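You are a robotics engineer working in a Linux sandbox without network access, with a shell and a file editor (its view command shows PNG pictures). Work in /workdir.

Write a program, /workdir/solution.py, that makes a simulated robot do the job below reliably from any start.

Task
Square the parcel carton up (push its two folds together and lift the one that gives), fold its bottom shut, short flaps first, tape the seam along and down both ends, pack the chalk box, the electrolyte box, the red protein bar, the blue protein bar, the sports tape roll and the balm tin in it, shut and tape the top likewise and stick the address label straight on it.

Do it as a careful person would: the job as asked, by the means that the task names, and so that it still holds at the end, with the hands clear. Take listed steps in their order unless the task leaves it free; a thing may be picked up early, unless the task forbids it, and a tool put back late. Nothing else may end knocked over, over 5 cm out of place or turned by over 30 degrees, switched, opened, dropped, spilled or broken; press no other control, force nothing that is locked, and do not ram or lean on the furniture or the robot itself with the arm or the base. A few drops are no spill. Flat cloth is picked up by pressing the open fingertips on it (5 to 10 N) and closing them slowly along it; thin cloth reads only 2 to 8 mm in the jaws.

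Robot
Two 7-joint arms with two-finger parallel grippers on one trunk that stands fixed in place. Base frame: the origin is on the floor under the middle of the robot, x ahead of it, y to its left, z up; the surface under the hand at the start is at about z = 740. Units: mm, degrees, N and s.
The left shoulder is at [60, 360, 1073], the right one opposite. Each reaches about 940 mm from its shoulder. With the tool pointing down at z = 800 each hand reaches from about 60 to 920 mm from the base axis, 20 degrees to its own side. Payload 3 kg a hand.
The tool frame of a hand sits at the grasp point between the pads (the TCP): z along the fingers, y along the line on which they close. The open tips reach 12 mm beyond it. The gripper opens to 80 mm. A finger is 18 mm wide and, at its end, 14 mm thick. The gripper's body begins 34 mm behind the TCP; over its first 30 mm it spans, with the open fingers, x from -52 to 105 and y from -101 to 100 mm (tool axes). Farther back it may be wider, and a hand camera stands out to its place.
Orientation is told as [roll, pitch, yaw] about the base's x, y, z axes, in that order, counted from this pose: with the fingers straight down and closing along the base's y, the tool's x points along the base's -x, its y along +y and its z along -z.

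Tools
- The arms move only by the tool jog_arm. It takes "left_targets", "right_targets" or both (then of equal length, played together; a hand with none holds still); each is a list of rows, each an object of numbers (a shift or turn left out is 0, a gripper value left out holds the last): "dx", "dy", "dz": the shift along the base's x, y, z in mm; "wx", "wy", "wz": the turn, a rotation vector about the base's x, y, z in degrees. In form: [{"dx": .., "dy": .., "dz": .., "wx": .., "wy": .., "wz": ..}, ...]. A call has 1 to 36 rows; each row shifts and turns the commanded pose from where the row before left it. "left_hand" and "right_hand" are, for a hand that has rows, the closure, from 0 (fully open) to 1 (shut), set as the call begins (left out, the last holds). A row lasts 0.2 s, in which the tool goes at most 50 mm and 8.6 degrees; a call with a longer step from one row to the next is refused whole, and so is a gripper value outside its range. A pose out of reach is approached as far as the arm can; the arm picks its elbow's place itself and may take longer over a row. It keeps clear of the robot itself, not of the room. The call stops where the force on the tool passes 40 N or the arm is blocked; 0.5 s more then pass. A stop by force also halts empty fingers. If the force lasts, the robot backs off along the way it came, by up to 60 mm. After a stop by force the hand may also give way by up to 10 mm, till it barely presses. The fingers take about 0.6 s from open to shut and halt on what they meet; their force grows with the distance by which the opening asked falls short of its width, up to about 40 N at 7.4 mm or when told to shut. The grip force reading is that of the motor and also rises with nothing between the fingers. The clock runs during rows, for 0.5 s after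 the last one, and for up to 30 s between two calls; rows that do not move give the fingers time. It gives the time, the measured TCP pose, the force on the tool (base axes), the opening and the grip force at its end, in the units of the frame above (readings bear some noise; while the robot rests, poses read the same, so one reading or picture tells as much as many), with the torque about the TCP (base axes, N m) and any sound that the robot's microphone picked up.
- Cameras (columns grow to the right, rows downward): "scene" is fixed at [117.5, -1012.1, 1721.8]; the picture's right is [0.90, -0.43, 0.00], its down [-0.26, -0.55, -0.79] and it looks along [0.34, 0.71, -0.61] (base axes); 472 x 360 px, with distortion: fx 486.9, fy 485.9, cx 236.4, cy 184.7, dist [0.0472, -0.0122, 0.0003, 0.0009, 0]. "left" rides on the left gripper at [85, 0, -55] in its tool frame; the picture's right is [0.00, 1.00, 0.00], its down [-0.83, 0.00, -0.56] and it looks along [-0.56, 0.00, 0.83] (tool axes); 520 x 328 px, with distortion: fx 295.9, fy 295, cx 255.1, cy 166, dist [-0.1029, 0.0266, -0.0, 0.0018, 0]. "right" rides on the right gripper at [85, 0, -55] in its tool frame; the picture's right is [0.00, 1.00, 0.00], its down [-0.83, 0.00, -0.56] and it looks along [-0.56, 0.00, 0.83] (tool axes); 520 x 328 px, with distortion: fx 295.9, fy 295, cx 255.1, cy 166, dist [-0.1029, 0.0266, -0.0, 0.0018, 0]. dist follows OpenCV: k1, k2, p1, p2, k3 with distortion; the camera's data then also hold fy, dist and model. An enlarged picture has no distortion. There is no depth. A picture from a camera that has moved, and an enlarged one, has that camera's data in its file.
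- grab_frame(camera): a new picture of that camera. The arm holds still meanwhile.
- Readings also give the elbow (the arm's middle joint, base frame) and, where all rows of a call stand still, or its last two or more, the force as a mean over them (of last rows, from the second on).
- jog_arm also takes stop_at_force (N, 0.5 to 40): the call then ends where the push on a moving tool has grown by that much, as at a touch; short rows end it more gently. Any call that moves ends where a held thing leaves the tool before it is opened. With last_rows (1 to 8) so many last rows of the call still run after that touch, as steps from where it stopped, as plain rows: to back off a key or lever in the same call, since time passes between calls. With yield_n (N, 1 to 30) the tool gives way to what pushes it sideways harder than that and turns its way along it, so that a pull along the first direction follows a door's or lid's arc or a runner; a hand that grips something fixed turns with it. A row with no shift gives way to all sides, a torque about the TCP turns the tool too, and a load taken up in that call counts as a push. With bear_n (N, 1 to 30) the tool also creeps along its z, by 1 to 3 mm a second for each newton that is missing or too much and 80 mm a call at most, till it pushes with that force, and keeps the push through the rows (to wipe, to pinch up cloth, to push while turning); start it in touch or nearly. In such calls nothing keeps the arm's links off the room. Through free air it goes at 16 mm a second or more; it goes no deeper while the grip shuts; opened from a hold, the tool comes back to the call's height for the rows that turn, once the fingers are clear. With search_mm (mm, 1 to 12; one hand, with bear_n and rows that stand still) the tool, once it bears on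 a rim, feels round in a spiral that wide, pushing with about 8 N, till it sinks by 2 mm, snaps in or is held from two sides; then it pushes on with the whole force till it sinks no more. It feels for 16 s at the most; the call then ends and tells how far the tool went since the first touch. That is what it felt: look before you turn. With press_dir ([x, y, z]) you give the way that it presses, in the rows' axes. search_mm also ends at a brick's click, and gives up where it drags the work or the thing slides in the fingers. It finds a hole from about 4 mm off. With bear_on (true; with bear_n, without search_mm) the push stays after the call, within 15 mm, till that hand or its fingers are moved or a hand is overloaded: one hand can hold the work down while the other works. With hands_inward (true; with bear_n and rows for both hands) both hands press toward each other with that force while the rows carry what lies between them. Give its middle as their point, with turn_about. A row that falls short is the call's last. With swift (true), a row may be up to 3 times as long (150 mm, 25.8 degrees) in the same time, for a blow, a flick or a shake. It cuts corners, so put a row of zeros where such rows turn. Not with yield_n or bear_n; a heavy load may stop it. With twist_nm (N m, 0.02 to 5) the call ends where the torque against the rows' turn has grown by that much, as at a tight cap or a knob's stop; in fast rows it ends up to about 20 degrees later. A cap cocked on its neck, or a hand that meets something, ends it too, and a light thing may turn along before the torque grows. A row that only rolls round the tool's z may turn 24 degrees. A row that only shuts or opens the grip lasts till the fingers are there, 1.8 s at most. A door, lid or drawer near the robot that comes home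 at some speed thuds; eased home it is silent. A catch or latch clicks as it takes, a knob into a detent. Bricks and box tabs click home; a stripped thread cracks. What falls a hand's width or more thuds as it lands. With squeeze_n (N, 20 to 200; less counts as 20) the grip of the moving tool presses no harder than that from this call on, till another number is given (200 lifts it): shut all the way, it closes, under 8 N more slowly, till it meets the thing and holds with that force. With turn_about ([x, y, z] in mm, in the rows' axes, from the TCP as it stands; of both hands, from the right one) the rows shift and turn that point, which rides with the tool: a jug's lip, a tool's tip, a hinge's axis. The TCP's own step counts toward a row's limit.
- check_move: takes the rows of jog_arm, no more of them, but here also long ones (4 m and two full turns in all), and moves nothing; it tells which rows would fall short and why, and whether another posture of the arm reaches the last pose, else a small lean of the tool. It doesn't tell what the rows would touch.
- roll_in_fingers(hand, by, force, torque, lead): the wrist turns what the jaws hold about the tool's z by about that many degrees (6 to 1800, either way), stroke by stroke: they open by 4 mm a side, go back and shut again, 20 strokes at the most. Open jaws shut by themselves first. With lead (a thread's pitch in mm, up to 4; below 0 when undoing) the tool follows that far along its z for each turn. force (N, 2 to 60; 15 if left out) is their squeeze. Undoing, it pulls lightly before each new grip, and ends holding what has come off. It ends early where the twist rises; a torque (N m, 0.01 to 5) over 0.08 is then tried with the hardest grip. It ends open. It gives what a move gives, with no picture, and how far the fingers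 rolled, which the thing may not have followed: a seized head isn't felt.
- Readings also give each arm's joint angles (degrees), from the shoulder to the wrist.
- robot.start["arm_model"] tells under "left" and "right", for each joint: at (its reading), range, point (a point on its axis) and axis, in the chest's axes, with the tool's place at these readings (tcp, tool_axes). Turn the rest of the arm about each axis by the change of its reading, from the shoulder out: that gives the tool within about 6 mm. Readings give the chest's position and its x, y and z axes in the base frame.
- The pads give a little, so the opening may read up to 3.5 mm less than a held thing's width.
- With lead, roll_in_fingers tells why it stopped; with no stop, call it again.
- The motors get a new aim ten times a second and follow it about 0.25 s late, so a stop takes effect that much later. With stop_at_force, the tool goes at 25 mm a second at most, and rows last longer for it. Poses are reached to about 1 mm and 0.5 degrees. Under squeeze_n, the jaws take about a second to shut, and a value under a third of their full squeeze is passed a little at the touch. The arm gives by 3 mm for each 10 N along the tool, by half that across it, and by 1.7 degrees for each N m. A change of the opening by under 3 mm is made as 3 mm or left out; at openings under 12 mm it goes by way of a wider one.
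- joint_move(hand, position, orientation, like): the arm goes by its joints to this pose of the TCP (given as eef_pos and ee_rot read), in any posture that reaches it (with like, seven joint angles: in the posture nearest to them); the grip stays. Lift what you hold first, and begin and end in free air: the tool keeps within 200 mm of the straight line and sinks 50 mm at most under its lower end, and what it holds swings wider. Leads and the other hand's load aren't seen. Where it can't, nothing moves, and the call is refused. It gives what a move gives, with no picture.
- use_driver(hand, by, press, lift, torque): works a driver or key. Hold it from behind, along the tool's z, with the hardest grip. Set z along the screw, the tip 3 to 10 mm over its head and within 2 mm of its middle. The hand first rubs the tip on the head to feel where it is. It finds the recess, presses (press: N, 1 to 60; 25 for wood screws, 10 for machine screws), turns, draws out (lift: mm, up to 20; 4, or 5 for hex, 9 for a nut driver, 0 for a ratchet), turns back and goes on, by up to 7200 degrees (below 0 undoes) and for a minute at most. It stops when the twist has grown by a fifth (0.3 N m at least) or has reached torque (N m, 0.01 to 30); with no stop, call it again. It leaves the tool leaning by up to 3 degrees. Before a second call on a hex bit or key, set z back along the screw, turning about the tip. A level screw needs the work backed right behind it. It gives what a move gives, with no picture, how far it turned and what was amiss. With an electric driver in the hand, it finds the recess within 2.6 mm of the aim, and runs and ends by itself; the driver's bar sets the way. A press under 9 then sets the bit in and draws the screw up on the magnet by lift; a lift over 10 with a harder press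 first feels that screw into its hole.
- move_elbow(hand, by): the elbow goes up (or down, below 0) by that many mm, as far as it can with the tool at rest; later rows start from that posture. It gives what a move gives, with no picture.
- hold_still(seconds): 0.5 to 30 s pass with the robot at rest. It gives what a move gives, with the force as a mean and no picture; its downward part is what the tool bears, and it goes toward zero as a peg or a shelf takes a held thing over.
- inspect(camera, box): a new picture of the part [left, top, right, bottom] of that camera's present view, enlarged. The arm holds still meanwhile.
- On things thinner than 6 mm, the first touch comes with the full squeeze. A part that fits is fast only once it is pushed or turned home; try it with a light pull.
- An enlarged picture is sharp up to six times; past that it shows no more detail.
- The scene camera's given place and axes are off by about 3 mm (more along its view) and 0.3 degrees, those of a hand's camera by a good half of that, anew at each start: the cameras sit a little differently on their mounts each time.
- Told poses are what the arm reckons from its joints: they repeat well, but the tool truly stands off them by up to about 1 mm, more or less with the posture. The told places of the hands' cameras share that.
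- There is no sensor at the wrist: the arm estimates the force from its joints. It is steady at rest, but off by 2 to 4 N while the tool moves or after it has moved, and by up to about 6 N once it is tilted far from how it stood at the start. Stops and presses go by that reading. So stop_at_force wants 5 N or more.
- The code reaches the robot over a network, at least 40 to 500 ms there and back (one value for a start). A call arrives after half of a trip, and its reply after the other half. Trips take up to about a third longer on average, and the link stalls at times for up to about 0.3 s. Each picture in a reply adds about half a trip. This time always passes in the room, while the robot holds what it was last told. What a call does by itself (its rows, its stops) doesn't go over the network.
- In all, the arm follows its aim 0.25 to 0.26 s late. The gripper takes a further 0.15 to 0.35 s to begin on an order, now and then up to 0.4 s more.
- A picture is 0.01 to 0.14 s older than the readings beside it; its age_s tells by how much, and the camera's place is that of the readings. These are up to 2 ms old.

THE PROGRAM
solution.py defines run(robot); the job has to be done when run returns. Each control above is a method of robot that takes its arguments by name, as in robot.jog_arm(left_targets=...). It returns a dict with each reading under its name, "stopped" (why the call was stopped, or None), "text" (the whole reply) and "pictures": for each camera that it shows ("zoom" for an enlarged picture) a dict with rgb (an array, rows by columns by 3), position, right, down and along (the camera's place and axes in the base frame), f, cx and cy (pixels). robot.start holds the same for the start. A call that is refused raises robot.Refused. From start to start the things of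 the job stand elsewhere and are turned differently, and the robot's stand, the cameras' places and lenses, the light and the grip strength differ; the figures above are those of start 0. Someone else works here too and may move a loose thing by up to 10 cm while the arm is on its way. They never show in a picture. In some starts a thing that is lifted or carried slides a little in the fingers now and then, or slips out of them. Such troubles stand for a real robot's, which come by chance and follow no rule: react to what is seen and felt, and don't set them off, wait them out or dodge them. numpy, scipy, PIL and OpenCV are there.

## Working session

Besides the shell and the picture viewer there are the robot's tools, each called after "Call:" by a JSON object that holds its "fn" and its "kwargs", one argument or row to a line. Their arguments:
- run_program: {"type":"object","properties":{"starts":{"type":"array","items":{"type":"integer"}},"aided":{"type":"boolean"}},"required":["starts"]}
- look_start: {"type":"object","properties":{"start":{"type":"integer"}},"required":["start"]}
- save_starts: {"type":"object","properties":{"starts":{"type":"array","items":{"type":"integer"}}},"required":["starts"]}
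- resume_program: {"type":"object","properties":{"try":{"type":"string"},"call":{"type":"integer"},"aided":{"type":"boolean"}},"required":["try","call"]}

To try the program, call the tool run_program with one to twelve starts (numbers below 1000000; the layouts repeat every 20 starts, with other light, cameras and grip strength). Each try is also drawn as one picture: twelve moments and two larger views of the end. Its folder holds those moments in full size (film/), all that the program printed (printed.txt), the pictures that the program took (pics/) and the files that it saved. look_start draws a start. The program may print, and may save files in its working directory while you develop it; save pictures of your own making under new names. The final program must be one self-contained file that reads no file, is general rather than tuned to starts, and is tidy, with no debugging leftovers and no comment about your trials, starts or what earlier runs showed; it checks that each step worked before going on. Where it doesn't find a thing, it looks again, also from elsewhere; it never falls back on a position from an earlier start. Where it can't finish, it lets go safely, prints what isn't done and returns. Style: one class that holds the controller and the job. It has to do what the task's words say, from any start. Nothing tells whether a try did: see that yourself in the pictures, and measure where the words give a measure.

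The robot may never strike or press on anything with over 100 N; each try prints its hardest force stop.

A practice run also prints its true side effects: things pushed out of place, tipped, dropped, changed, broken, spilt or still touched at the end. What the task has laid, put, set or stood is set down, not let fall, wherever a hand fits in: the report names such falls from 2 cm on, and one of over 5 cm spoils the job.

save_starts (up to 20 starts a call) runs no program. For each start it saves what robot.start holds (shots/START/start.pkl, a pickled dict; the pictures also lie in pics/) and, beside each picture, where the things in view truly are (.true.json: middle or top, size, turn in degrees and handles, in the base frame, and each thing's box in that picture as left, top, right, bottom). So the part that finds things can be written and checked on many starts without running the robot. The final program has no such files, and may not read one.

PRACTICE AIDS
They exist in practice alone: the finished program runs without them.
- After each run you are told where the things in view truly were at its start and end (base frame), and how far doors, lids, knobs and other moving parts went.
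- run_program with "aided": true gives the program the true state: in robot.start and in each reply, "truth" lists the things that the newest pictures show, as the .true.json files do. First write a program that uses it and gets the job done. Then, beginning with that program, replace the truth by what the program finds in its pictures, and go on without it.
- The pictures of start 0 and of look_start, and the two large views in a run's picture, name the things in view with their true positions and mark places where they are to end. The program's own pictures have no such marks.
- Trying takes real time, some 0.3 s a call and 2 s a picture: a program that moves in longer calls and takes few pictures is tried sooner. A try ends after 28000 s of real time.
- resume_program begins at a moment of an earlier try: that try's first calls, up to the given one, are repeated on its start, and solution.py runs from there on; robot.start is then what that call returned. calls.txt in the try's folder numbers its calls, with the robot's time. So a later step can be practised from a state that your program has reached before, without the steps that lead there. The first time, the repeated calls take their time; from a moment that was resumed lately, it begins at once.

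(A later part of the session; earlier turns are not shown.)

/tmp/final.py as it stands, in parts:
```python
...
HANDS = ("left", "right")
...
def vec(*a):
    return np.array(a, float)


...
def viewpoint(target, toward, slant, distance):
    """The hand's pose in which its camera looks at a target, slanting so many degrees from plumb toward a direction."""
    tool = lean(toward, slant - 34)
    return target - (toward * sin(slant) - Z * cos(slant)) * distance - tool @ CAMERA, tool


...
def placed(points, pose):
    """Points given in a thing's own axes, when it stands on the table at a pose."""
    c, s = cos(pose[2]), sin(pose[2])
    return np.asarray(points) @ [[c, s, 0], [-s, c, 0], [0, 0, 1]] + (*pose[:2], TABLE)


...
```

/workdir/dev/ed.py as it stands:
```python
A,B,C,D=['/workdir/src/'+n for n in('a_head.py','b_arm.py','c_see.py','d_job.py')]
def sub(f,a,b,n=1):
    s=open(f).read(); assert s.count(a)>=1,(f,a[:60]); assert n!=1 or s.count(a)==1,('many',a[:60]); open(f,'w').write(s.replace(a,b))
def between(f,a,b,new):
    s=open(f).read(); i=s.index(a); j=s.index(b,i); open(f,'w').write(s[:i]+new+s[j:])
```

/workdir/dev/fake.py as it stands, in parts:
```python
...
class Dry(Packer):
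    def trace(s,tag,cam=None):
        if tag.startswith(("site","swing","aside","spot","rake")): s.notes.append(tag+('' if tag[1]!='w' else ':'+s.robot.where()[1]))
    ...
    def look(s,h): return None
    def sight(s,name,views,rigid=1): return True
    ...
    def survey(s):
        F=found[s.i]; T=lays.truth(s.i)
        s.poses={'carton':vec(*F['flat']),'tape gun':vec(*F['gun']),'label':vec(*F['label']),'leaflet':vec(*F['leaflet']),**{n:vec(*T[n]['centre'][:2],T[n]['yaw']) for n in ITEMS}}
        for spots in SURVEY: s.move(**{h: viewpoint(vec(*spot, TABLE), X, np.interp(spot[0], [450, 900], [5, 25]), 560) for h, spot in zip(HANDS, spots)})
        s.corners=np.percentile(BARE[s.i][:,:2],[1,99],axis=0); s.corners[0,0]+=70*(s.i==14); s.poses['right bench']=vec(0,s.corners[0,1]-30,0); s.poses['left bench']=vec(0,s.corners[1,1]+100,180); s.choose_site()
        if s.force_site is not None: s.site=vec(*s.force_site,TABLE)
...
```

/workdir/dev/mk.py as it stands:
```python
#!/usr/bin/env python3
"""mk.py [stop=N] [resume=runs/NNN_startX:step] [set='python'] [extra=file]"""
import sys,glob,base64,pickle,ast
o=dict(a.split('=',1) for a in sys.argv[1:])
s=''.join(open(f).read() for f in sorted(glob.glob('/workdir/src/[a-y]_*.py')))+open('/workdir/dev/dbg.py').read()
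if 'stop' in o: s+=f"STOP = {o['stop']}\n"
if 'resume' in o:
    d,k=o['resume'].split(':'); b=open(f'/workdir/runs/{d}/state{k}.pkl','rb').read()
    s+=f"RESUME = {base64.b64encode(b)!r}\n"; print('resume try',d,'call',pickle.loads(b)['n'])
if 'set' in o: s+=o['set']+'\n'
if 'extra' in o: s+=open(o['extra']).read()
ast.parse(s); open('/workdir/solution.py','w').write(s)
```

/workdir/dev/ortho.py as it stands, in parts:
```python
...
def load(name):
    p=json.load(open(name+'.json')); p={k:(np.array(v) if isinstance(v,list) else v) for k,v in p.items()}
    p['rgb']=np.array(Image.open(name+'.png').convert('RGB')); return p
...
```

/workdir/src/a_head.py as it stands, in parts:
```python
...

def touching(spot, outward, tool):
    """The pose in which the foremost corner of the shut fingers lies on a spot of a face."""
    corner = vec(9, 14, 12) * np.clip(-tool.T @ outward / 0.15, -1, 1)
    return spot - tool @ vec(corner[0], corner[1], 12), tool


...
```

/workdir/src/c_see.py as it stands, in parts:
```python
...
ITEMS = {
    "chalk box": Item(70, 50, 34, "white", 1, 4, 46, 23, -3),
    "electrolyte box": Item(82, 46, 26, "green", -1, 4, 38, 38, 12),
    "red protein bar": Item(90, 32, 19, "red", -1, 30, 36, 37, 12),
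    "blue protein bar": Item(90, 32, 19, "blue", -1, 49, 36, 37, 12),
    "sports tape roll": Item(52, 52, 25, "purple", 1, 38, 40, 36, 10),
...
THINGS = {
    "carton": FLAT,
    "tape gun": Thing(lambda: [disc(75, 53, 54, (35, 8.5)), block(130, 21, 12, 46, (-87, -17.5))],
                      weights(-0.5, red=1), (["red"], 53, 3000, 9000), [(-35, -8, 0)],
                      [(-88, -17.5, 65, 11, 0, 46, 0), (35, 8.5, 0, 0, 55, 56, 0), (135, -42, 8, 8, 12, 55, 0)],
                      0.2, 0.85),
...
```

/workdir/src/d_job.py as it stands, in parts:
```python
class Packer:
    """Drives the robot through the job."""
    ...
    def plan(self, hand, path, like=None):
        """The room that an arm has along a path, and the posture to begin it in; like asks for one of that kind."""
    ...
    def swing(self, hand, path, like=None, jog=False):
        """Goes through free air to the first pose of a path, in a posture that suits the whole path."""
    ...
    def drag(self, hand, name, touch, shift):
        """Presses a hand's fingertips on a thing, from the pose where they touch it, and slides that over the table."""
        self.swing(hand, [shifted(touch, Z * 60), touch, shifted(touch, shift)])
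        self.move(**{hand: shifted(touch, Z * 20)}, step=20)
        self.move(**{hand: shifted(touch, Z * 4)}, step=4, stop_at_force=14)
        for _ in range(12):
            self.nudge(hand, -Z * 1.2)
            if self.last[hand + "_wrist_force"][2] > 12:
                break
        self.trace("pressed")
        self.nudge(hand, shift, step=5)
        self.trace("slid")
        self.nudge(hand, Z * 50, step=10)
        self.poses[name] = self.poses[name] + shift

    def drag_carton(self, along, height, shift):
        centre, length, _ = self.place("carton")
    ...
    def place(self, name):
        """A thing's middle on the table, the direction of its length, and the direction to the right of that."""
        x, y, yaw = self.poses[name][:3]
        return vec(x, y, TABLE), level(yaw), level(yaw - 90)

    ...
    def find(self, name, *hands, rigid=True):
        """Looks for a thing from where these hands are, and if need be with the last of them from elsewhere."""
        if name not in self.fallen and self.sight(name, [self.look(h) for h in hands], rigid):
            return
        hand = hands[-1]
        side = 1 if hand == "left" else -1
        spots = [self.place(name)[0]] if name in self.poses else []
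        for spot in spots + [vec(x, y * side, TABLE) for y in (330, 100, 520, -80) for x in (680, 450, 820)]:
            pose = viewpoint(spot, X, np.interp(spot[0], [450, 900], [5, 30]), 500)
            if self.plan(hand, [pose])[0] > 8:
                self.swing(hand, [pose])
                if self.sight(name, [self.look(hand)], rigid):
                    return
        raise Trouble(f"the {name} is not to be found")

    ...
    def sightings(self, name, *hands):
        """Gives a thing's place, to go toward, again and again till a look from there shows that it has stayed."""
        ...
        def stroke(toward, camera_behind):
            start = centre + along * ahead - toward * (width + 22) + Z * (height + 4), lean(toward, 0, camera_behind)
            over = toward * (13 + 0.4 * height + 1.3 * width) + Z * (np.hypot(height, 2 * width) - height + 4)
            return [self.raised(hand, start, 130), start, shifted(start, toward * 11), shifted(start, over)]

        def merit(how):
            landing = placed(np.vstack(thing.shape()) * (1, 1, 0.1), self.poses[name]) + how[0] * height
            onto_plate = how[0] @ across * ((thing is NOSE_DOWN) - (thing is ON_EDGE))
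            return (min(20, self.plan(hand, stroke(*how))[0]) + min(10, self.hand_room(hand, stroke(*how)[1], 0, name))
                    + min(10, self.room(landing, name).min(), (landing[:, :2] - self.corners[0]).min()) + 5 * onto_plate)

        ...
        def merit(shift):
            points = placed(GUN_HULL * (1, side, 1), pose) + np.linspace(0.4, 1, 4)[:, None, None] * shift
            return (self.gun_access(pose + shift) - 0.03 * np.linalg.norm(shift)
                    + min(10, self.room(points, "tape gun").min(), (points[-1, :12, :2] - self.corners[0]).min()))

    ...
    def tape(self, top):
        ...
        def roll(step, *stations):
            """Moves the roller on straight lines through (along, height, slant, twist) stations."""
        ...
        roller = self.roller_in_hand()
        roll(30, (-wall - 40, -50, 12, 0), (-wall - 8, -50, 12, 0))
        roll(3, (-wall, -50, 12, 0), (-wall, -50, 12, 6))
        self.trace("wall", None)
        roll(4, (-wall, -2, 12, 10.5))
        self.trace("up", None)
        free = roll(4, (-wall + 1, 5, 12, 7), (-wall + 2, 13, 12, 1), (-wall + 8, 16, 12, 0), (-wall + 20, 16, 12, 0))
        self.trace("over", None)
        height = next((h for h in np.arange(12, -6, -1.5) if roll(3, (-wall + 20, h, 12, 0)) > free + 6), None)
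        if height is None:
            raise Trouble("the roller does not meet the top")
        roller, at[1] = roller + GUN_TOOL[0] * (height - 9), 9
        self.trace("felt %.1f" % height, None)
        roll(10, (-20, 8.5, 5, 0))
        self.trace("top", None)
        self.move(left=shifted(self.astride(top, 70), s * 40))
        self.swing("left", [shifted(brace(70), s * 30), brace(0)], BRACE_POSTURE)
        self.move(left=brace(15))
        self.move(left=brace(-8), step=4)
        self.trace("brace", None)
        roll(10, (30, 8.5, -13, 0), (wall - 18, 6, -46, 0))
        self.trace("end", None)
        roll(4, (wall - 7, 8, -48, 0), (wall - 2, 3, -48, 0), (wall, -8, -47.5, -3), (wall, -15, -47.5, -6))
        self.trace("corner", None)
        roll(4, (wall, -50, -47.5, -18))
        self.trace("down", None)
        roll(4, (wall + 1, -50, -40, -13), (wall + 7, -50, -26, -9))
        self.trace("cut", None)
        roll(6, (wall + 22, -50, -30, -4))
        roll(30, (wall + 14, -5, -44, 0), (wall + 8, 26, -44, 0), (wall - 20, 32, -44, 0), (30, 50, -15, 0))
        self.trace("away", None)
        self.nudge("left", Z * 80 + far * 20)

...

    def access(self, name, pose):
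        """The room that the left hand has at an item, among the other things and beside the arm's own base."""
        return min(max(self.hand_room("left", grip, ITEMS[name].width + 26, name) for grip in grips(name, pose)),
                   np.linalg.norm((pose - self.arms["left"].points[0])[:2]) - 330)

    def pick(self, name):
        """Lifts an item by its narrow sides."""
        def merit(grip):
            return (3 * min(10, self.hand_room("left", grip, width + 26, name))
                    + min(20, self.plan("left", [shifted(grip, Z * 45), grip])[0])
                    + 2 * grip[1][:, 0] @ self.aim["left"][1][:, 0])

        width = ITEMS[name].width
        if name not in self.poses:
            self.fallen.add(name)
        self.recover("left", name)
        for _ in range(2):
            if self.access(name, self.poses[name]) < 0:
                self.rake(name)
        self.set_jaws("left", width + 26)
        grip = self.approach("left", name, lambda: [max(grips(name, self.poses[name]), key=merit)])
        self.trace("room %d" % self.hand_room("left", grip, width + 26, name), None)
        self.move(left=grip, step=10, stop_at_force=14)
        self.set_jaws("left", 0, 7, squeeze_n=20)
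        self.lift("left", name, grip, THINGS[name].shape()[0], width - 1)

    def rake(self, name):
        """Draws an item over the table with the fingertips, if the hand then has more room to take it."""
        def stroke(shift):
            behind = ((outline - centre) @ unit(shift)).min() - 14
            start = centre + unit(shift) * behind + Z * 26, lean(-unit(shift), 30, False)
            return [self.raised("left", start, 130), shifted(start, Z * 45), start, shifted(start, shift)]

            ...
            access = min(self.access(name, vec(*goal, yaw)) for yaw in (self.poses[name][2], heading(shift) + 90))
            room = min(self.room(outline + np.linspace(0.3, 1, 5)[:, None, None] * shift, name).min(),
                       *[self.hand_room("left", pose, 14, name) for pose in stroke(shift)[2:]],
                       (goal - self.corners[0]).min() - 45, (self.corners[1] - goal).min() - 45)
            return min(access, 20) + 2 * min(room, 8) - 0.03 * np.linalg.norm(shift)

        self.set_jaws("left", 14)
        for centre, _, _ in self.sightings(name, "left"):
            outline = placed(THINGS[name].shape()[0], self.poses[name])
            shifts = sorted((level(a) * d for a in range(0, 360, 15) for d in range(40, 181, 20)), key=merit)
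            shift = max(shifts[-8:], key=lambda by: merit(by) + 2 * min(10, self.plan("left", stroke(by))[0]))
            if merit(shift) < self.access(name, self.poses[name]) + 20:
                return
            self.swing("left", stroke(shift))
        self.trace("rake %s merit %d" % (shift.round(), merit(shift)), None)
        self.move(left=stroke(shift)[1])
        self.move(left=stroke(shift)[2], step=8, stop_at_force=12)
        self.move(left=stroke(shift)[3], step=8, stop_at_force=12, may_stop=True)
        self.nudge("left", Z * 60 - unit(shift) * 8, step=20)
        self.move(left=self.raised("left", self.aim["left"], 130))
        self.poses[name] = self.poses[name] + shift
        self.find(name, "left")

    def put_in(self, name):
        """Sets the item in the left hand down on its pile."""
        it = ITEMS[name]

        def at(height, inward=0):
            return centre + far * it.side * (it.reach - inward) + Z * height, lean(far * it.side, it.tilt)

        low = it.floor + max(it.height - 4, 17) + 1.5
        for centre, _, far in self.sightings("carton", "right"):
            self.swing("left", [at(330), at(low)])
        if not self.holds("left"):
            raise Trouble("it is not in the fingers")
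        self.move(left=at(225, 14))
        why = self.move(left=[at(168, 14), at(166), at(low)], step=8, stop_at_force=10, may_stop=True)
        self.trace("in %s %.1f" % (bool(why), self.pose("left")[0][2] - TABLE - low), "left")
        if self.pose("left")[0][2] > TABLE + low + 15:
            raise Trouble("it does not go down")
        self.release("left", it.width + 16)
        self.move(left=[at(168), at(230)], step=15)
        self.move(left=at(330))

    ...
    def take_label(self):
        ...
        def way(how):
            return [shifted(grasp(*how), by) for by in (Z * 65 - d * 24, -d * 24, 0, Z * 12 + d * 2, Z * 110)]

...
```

View /tmp/m.png

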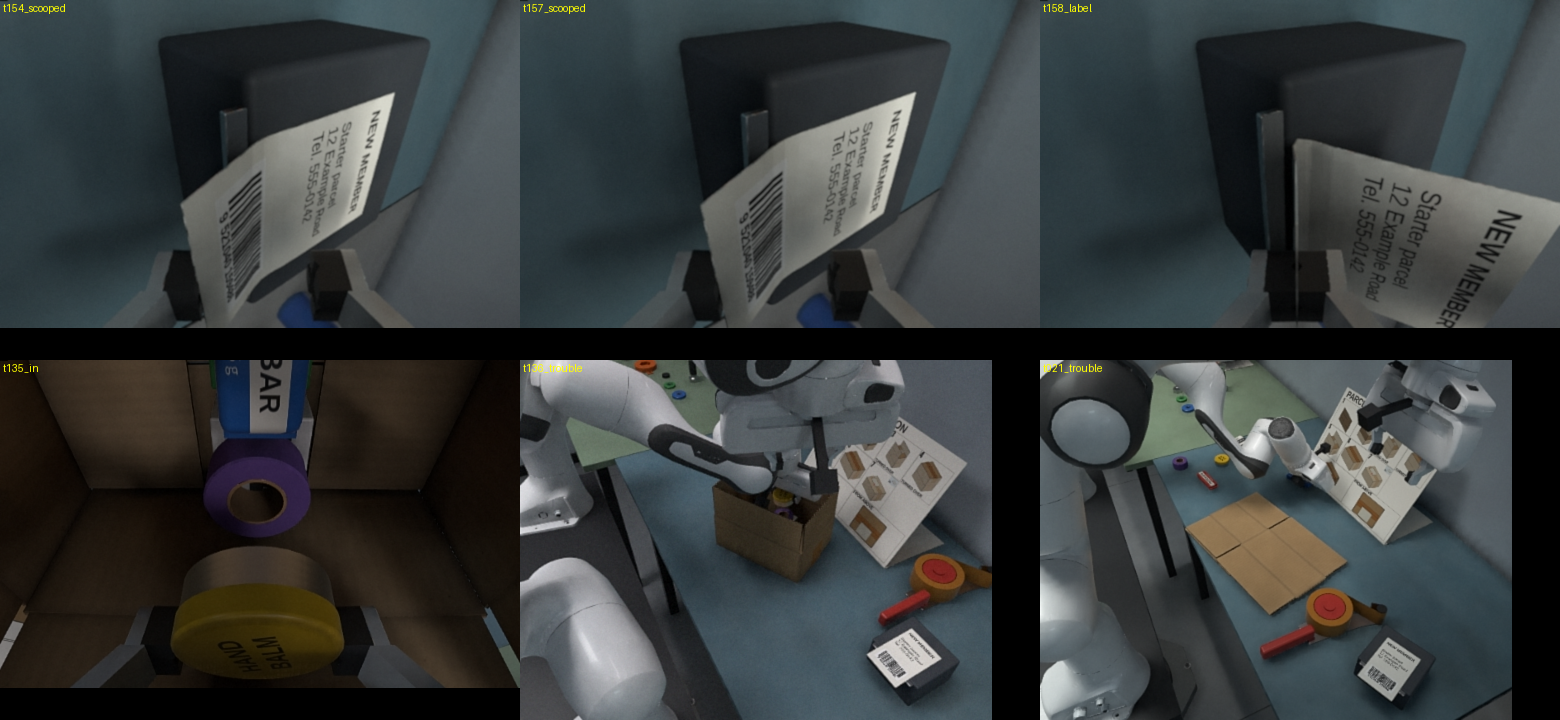

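```bash
cd /workdir && cat > /tmp/e.py <<'E'
exec(open('/workdir/dev/ed.py').read())
sub(D, '''        roll(4, (wall - 7, 8, -48, 0), (wall - 2, 3, -48, 0), (wall, -8, -47.5, -3), (wall, -15, -47.5, -6))
        self.trace("corner", None)
''', '''        for wide in wall + vec(0, 4, 8):
            roll(4, (wall - 7, 8, -48, 0), (wide - 1, 10, -48, 0), (wide + 3, 2, -48, 0), (wide, -8, -47.5, -2.5))
            borne = roll(4, (wall, -15, -47.5, -6))
            self.trace("corner", None)
            if borne < free + 10:
                break
''')
sub(D, "np.arange(12, -6, -1.5)", "np.arange(13.5, -6, -1.5)")
sub(D, "0, Z * 12 + d * 2, Z * 110)]", "0, Z * 19 + d * 5, Z * 110)]")
sub(D, '''        for centre, _, far in self.sightings("carton", "right"):
            self.swing("left", [at(330), at(low)])''', '''        for centre, _, far in self.sightings("carton", *HANDS):
            self.swing("left", [at(330), at(low)])''')
sub(D, '''        for _ in range(2):
            if self.access(name, self.poses[name]) < 0:
                self.rake(name)
''', '''        self.look_round(name)
        for _ in range(3):
            if self.access(name, self.poses[name]) < 0:
                self.rake(name)
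''')
sub(D, '''    def access(self, name, pose):''', '''    def look_round(self, name):
        """Looks from above at an item and at those near it."""
        spot = self.place(name)[0]
        self.swing("left", [overlook(np.maximum(spot, (450, -np.inf, 0)))])
        view = self.look("left")
        for other in ITEMS:
            if other in self.poses and np.linalg.norm(self.place(other)[0] - spot) < 180:
                self.sight(other, [view])

    def access(self, name, pose):''')
sub(D, '''            pose = viewpoint(spot, X, np.interp(spot[0], [450, 900], [5, 30]), 500)
            if self.plan(hand, [pose])[0] > 8:
                self.swing(hand, [pose])
''', '''            if self.plan(hand, [overlook(spot)])[0] > 8:
                self.swing(hand, [overlook(spot)])
''')
sub(A, '''def touching(spot''', '''def overlook(spot):
    """The hand's pose in which its camera looks down on a spot of the table and on what lies around that."""
    return viewpoint(spot, X, np.interp(spot[0], [450, 900], [5, 30]), 500)


def touching(spot''')
sub(D, '''            outline = placed(THINGS[name].shape()[0], self.poses[name])
''', '''            outline = placed(np.vstack([THINGS[name].shape()[0] * (k, 1, 1) for k in (0, 0.5, 1)]), self.poses[name])
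''')
sub(D, '''        self.poses[name] = self.poses[name] + shift
        self.find(name, "left")
''', '''        self.poses[name] = self.poses[name] + shift
        self.look_round(name)
''')
E
python3 /tmp/e.py; cat dev/all.sh; grep -h -E "^[0-9]+ (press|over) #.*\] -" runs/091*/log.txt | sed -E 's/ #.* L / /' | awk '{printf "%s %s %s; ", $2,$5,$NF}'; python3 dev/mk.py; time python3 dev/fake.py 9 2>&1 | tail -12 | cut -c1-400
```

```text
#!/bin/bash
cd /workdir; export OMP_NUM_THREADS=1; python3 dev/fake.py 0 1 2 3 4 5 6 7 8 9 > /tmp/f1.txt 2>&1 & python3 dev/fake.py 10 11 12 13 14 15 16 17 18 19 > /tmp/f2.txt 2>&1; wait; cat /tmp/f1.txt /tmp/f2.txt | sed 's/ t[0-9]* calls.*//' | paste - - | tr -s ' \t' ' '
over m21 m52; over m23 m44; press m35 m46; over m24 m48; over m32 m43; press m34 m37; over m21 m45; press m31 m47; over m33 m60; over m26 m40; over m21 m49; over m11 m47; press m33 m48; over m25 m42; 9 site [480. -35.] room 14 reach 3 spot 45 30 aside tape gun [ 720. -280.    2.] spot 62 30 aside chalk box [640. 340. 108.] spot 45 30 rake [  47. -174.    0.] merit 15 t1191 calls 552 cpu29 
     put_back.r.JOINT=6 pick.l.JOINT=8 pick.l.leaflet=-4 open_tube.l.carton/arm=-0 fold_short.l.JOINT=9 tape.r.JOINT=7 tape.r.ARMS=-1 put_in.l.carton/arm=-6 rake.l.JOINT=1 rake.l.red=-8
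real	0m29.580s
user	0m29.376s
sys	0m0.316s
```

```bash
cd /workdir && sed -n 1,200p dev/fake.py | cut -c1-220
```

```text
"""kinematic dry run: fake.py layouts... ; prints per step the least joint room and the least hand clearance"""
import sys,glob,pickle,inspect,time,collections; sys.path.insert(0,'/workdir/dev')
for f in sorted(glob.glob('/workdir/src/[a-y]_*.py')): exec(compile(open(f).read(),f,'exec'))
import lays
found=pickle.load(open('/workdir/dev/found.pkl','rb'))
BARE=pickle.load(open('/workdir/dev/bare.pkl','rb'))
class Fake:
    class Refused(Exception): pass
    def __init__(s,i):
        s.start=pickle.load(open(f'/workdir/shots/{i}/start.pkl','rb')); s.t=0; s.calls=0; s.ones=0
        ch=np.array(s.start['chest position'],float); s.arms={h:read_arm(s.start['arm_model'][h],ch) for h in HANDS}
        s.q={h:np.radians(s.start[h+'_joint angles']) for h in HANDS}; s.o=dict(left=80,right=80); s.low={}
        s.P={h:tuple(v[0] for v in forward(s.arms[h],s.q[h][None])[:2]) for h in HANDS}; s.start.update(s.rep())
    def rep(s):
        r=dict(clock=s.t,stopped=None,text=' rip'); s.calls+=1
        for h in HANDS:
            r[h+'_eef_pos']=s.P[h][0]; r[h+'_ee_rot']=Rotation.from_matrix(s.P[h][1]@DOWN).as_euler('xyz',degrees=True); r[h+'_opening']=s.o[h]; r[h+'_joint angles']=np.degrees(s.q[h]); r[h+'_wrist_force']=Z*2.5*s.ones
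        return r
    def where(s):
        fr=[f.function for f in inspect.stack(0)]
        return [f for f in fr if f in vars(Packer) and f not in('move','nudge','set_jaws','swing','turn_joints','run','sightings','attempt','lift','approach','grasp')]+['-']
    def note(s,key,v):
        s.low[key]=min(s.low.get(key,1e9),v)
    def check(s,h,w):
        b=s.b; o=HANDS[h=='left']; tcp,R=s.P[h]; pts=tcp+b.outline(h)@R.T
        if w in('open_tube',): pts=pts[:-18]
        for n,p in b.poses.items():
            if n!='carton': s.note((w,h[0],n),distance(pts,b.things[n].bodies,p).min())
        sk=skeleton(s.arms[h],s.q[h][None])[0]
        for n,p in b.poses.items(): s.note((w,h[0],n.split()[0]+'/arm'),distance(sk[10:26],b.things[n].bodies,p).min()-60)
        if h in b.loads and b.loads[h].name=='tape gun': s.note((w,h[0],'load/arm'),cKDTree(skeleton(s.arms[o],s.q[o][None])[0]).query(pts[-len(b.loads[h].points):])[0].min()-55)
        s.note((w,h[0],'table/arm'),sk[10:26,2].min()-TABLE-55)
    def jog_arm(s,**k):
        W=s.where(); w=W[0]
        for h in HANDS:
            if h+'_hand' in k:
                o=80*(1-k[h+'_hand'])
                if o==0: o={'stand_up':3.3,'true_up':3.3,'fold_long':3.3,'take_gun':22,'take_label':.2}.get(w,0)
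                if o==0 and w=='pick': o=ITEMS[s.b.item].width-1
                s.o[h]=o
        n=len(k.get('left_targets') or k['right_targets']); assert 1<=n<=36; s.ones=s.ones+1 if n<=2 else 0
        for j in range(n):
            for h in HANDS:
                if h+'_targets' not in k: continue
                r=k[h+'_targets'][j]; d=vec(r['dx'],r['dy'],r['dz']); t=vec(r['wx'],r['wy'],r['wz']); assert np.linalg.norm(d)<=50 and np.linalg.norm(t)<=8.6,(w,d,t)
                if not (d.any() or abs(t).max()>1e-6): continue
                s.P[h]=s.P[h][0]+d,Rotation.from_rotvec(t,degrees=True).as_matrix()@s.P[h][1]
                o=HANDS[h=='left']; oth=skeleton(s.arms[o],s.q[o][None])[0]; q,room=solve(s.arms[h],s.P[h],s.q[h][None],4,lambda l:np.full(len(l),1e3)); s.q[h]=q[0]
                s.note((w,h[0],'JOINT'),room[0]); s.note((w,h[0],'ARMS'),(np.linalg.norm(skeleton(s.arms[h],q)[0,10:,None]-oth,axis=2).min()-120)/2); s.check(h,w)
        s.t+=n*.2+.8; return s.rep()
    def joint_move(s,hand,position,orientation,like):
        w=s.where()[0]; q0=s.q[hand]
        for q in np.linspace(q0,np.radians(like),12):
            s.q[hand]=q; s.P[hand]=tuple(v[0] for v in forward(s.arms[hand],q[None])[:2]); s.check(hand,w+'~')
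        s.t+=1+np.degrees(abs(q-q0).max())/40; return s.rep()
    def hold_still(s,seconds): s.t+=seconds; return s.rep()
class Dry(Packer):
    def trace(s,tag,cam=None):
        if tag.startswith(("site","swing","aside","spot","rake")): s.notes.append(tag+('' if tag[1]!='w' else ':'+s.robot.where()[1]))
    def planned(s,h,room,path): pass
    def look(s,h): return None
    def sight(s,name,views,rigid=1): return True
    def pick(s,name): s.item=name; Packer.pick(s,name)
    def inside(s,*a): pass
    def roller_in_hand(s): return (GUN_ROLLER - GUN_GRIP) @ GUN_TOOL
    def trouble(s): raise
    def lies_inside(s,name):
        Packer.lies_inside(s,name); return True
    def watch(s):
        if s.things['carton'] is STANDING_TUBE and s.poses['carton'][3]>80: s.poses['carton'][3]=88
        return Packer.watch(s)
    def survey(s):
        F=found[s.i]; T=lays.truth(s.i)
        s.poses={'carton':vec(*F['flat']),'tape gun':vec(*F['gun']),'label':vec(*F['label']),'leaflet':vec(*F['leaflet']),**{n:vec(*T[n]['centre'][:2],T[n]['yaw']) for n in ITEMS}}
        for spots in SURVEY: s.move(**{h: viewpoint(vec(*spot, TABLE), X, np.interp(spot[0], [450, 900], [5, 25]), 560) for h, spot in zip(HANDS, spots)})
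        s.corners=np.percentile(BARE[s.i][:,:2],[1,99],axis=0); s.corners[0,0]+=70*(s.i==14); s.poses['right bench']=vec(0,s.corners[0,1]-30,0); s.poses['left bench']=vec(0,s.corners[1,1]+100,180); s.choose_site()
        if s.force_site is not None: s.site=vec(*s.force_site,TABLE)
Packer.trace=Packer.planned=None
fit=lambda v,t,g,r=0:(1,np.array(g,float)); share=lambda *a:.1; taped=lambda *a:[1]; patches=lambda *a:[]; carried=lambda *a:None
def dry(i,site=None,steps=None):
    r=Fake(i); b=Dry(r); r.b=b; b.i=i; b.notes=[]; b.force_site=site
    for k,(what,step) in enumerate(b.steps()):
        if steps is None or k<steps: step()
    return r,b
if __name__=='__main__':
    for i in map(int,sys.argv[1:]):
        t0=time.time(); r,b=dry(i)
        bad=[f'{w}.{h}.{n.split()[0] if "/" not in n else n}={v:.0f}' for (w,h,n),v in r.low.items() if v<(9 if n=='JOINT' else 2 if n=='ARMS' else 0) and not (w=='open_tube' and n=='tape gun' and v>-4) and not (w in('pi
        print(i,*b.notes,'t%.0f calls %d cpu%.0f'%(r.t,r.calls,time.time()-t0),'\n    ',*bad,flush=True)
```

```bash
cd /workdir && cat > /tmp/e.py <<'E'
exec(open('/workdir/dev/ed.py').read())
sub(D, '''shift = max(shifts[-8:], key=lambda by: merit(by) + 2 * min(10, self.plan("left", stroke(by))[0]))''',
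'''shift = max(shifts[-16:], key=lambda by: merit(by) + 3 * min(10, self.plan("left", stroke(by))[0]))''')
sub(D, '''self.trace("rake %s merit %d" % (shift.round(), merit(shift)), None)''', '''self.trace("rake %s merit %d plan %d" % (shift.round(), merit(shift), self.plan("left", stroke(shift))[0]), None)''')
E
python3 /tmp/e.py; dev/all.sh | sed -E 's/site \[[^]]*\] room -?[0-9]+ reach -?[0-9]+//; s/spot -?[0-9]+ -?[0-9]+ //g; s/aside ([a-z]+)[a-z ]* \[[^]]*\]/+\1/g; s/(open_tube|put_in).l.carton.arm=-?[0-9]+//g' | cut -c1-260
```

```text
0  +tape +chalk  tape.r.JOINT=8 
1  +chalk +blue  tape.r.JOINT=7 
2   pick.l.JOINT=4 
3  +red  tape.r.JOINT=6 
4  +tape  tape.r.JOINT=8 tape.r.ARMS=0 
5   
6  +tape rake [104. -60. 0.] merit 32 plan 3 put_back.r.JOINT=5 open_tube.l.blue=-5  fold_short.l.JOINT=9 tape.r.JOINT=6 tape.r.ARMS=1  rake.l.JOINT=3 rake.l.red=-8
7  +tape rake [116. -31. 0.] merit 32 plan 1  tape.r.JOINT=7 tape.r.ARMS=-1 pick.l.JOINT=5  rake.l.JOINT=1 rake.l.red=-8
8  
9  +tape +chalk rake [ 47. -174. 0.] merit 15 plan 1 put_back.r.JOINT=6 pick.l.JOINT=8 pick.l.leaflet=-4  fold_short.l.JOINT=9 tape.r.JOINT=7 tape.r.ARMS=-1  rake.l.JOINT=1 rake.l.red=-8
10  +chalk open_tube.l.blue=-4  tape.r.JOINT=7 
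11  +chalk rake [-39. -10. 0.] merit 34 plan 39 +blue rake.l.blue=-8 stand_up.l.ARMS=-0 tape.r.JOINT=8 
12  open_tube.l.red=-12 open_tube.l.blue=-16  pick.l.JOINT=6 
13  +tape +electrolyte rake [100. 0. 0.] merit 33 plan 10  fold_short.l.JOINT=9 tape.r.JOINT=7 tape.r.ARMS=-1  rake.l.balm=-11
14  +tape  fold_short.l.JOINT=9 tape.r.JOINT=7 tape.r.ARMS=1 
15  +red  tape.r.JOINT=7 
16  +tape rake [ 39. -10. 0.] merit 34 plan 12 rake [60. 0. 0.] merit 34 plan 11  tape.r.JOINT=8 tape.r.ARMS=0 rake.l.chalk=-20 rake.l.red=-8 pick.l.JOINT=5 
17  +tape  tape.r.JOINT=8 
18  +tape +red tape.r.JOINT=7 
19  rake [80. 0. 0.] merit 33 plan 13  tape.r.JOINT=7 tape.r.ARMS=-2  rake.l.sports=-14
```

```bash
cd /workdir && python3 - <<'E'
import pickle
for i in (8,10,18,2,5,12,9,13,7,3,6,16): print(i, pickle.load(open(f'shots/{i}/start.pkl','rb'))['right_eef_pos'], end='; ')
E
head -3 runs/091_start148/calls.txt | cut -c1-200; python3 - <<'E'
import json,glob
for i in (8,10,18,2,5,12,9,13,7,3,6,16):
    T={}
    for f in glob.glob(f'/workdir/shots/{i}/**/*.true.json',recursive=True):
        j=json.load(open(f)); j=j if isinstance(j,list) else j.get('things',j)
        T.update({t['name']:t for t in j})
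    print(i,T.get('address label',{}).get('centre'),T.get('balm tin',{}).get('centre'))
E
```

```text
8 [601.3, -124.0, 1072.2]; 10 [573.8, -142.1, 1003.4]; 18 [481.3, -62.4, 1010.2]; 2 [652.4, -191.9, 1021.7]; 5 [556.3, -171.3, 1082.5]; 12 [556.1, -125.6, 1079.8]; 9 [590.3, -12.2, 981.0]; 13 [407.8, -44.4, 1053.8]; 7 [514.3, -3.7, 978.8]; 3 [506.3, -106.1, 992.9]; 6 [406.8, -55.0, 1063.4]; 16 [554.0, -37.3, 1066.9]; 1 2.6 s jog_arm
2 2.8 s grab_frame
3 3.0 s grab_frame
8 [794.0, -465.0, 815.0] [500.0, 251.0, 751.0]
10 [663.0, -515.0, 815.0] [742.0, 323.0, 751.0]
18 [691.0, -513.0, 815.0] [664.0, 421.0, 751.0]
2 [713.0, -465.0, 815.0] [608.0, 276.0, 751.0]
5 [633.0, -514.0, 815.0] [727.0, 390.0, 751.0]
12 [777.0, -462.0, 815.0] [877.0, 270.0, 751.0]
9 [513.0, -415.0, 815.0] [529.0, 316.0, 751.0]
13 [549.0, -471.0, 815.0] [301.0, 271.0, 751.0]
7 [458.0, -406.0, 815.0] [520.0, 412.0, 751.0]
3 [641.0, -514.0, 815.0] [559.0, 391.0, 751.0]
6 [513.0, -465.0, 815.0] [440.0, 392.0, 751.0]
16 [563.0, -465.0, 815.0] [559.0, 424.0, 751.0]
```

```bash
cd /workdir && (grep -v "^Packer.steps = _steps" dev/e_drop.py; cat <<'E'
_full = Packer.steps; _run0 = Packer.run
def _run(self):
    self.trace('== survey'); self.survey()
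    drop = self.poses['balm tin'][0] > 590 or self.poses['label'][0] > 750
    self.steps = lambda: (_steps if drop else _full)(self)[1:]
    _run0(self)
Packer.run = _run
E
) > dev/e_mix.py; python3 dev/mk.py set='MAXT=5' extra=dev/e_mix.py
```

```text
(no output)
```

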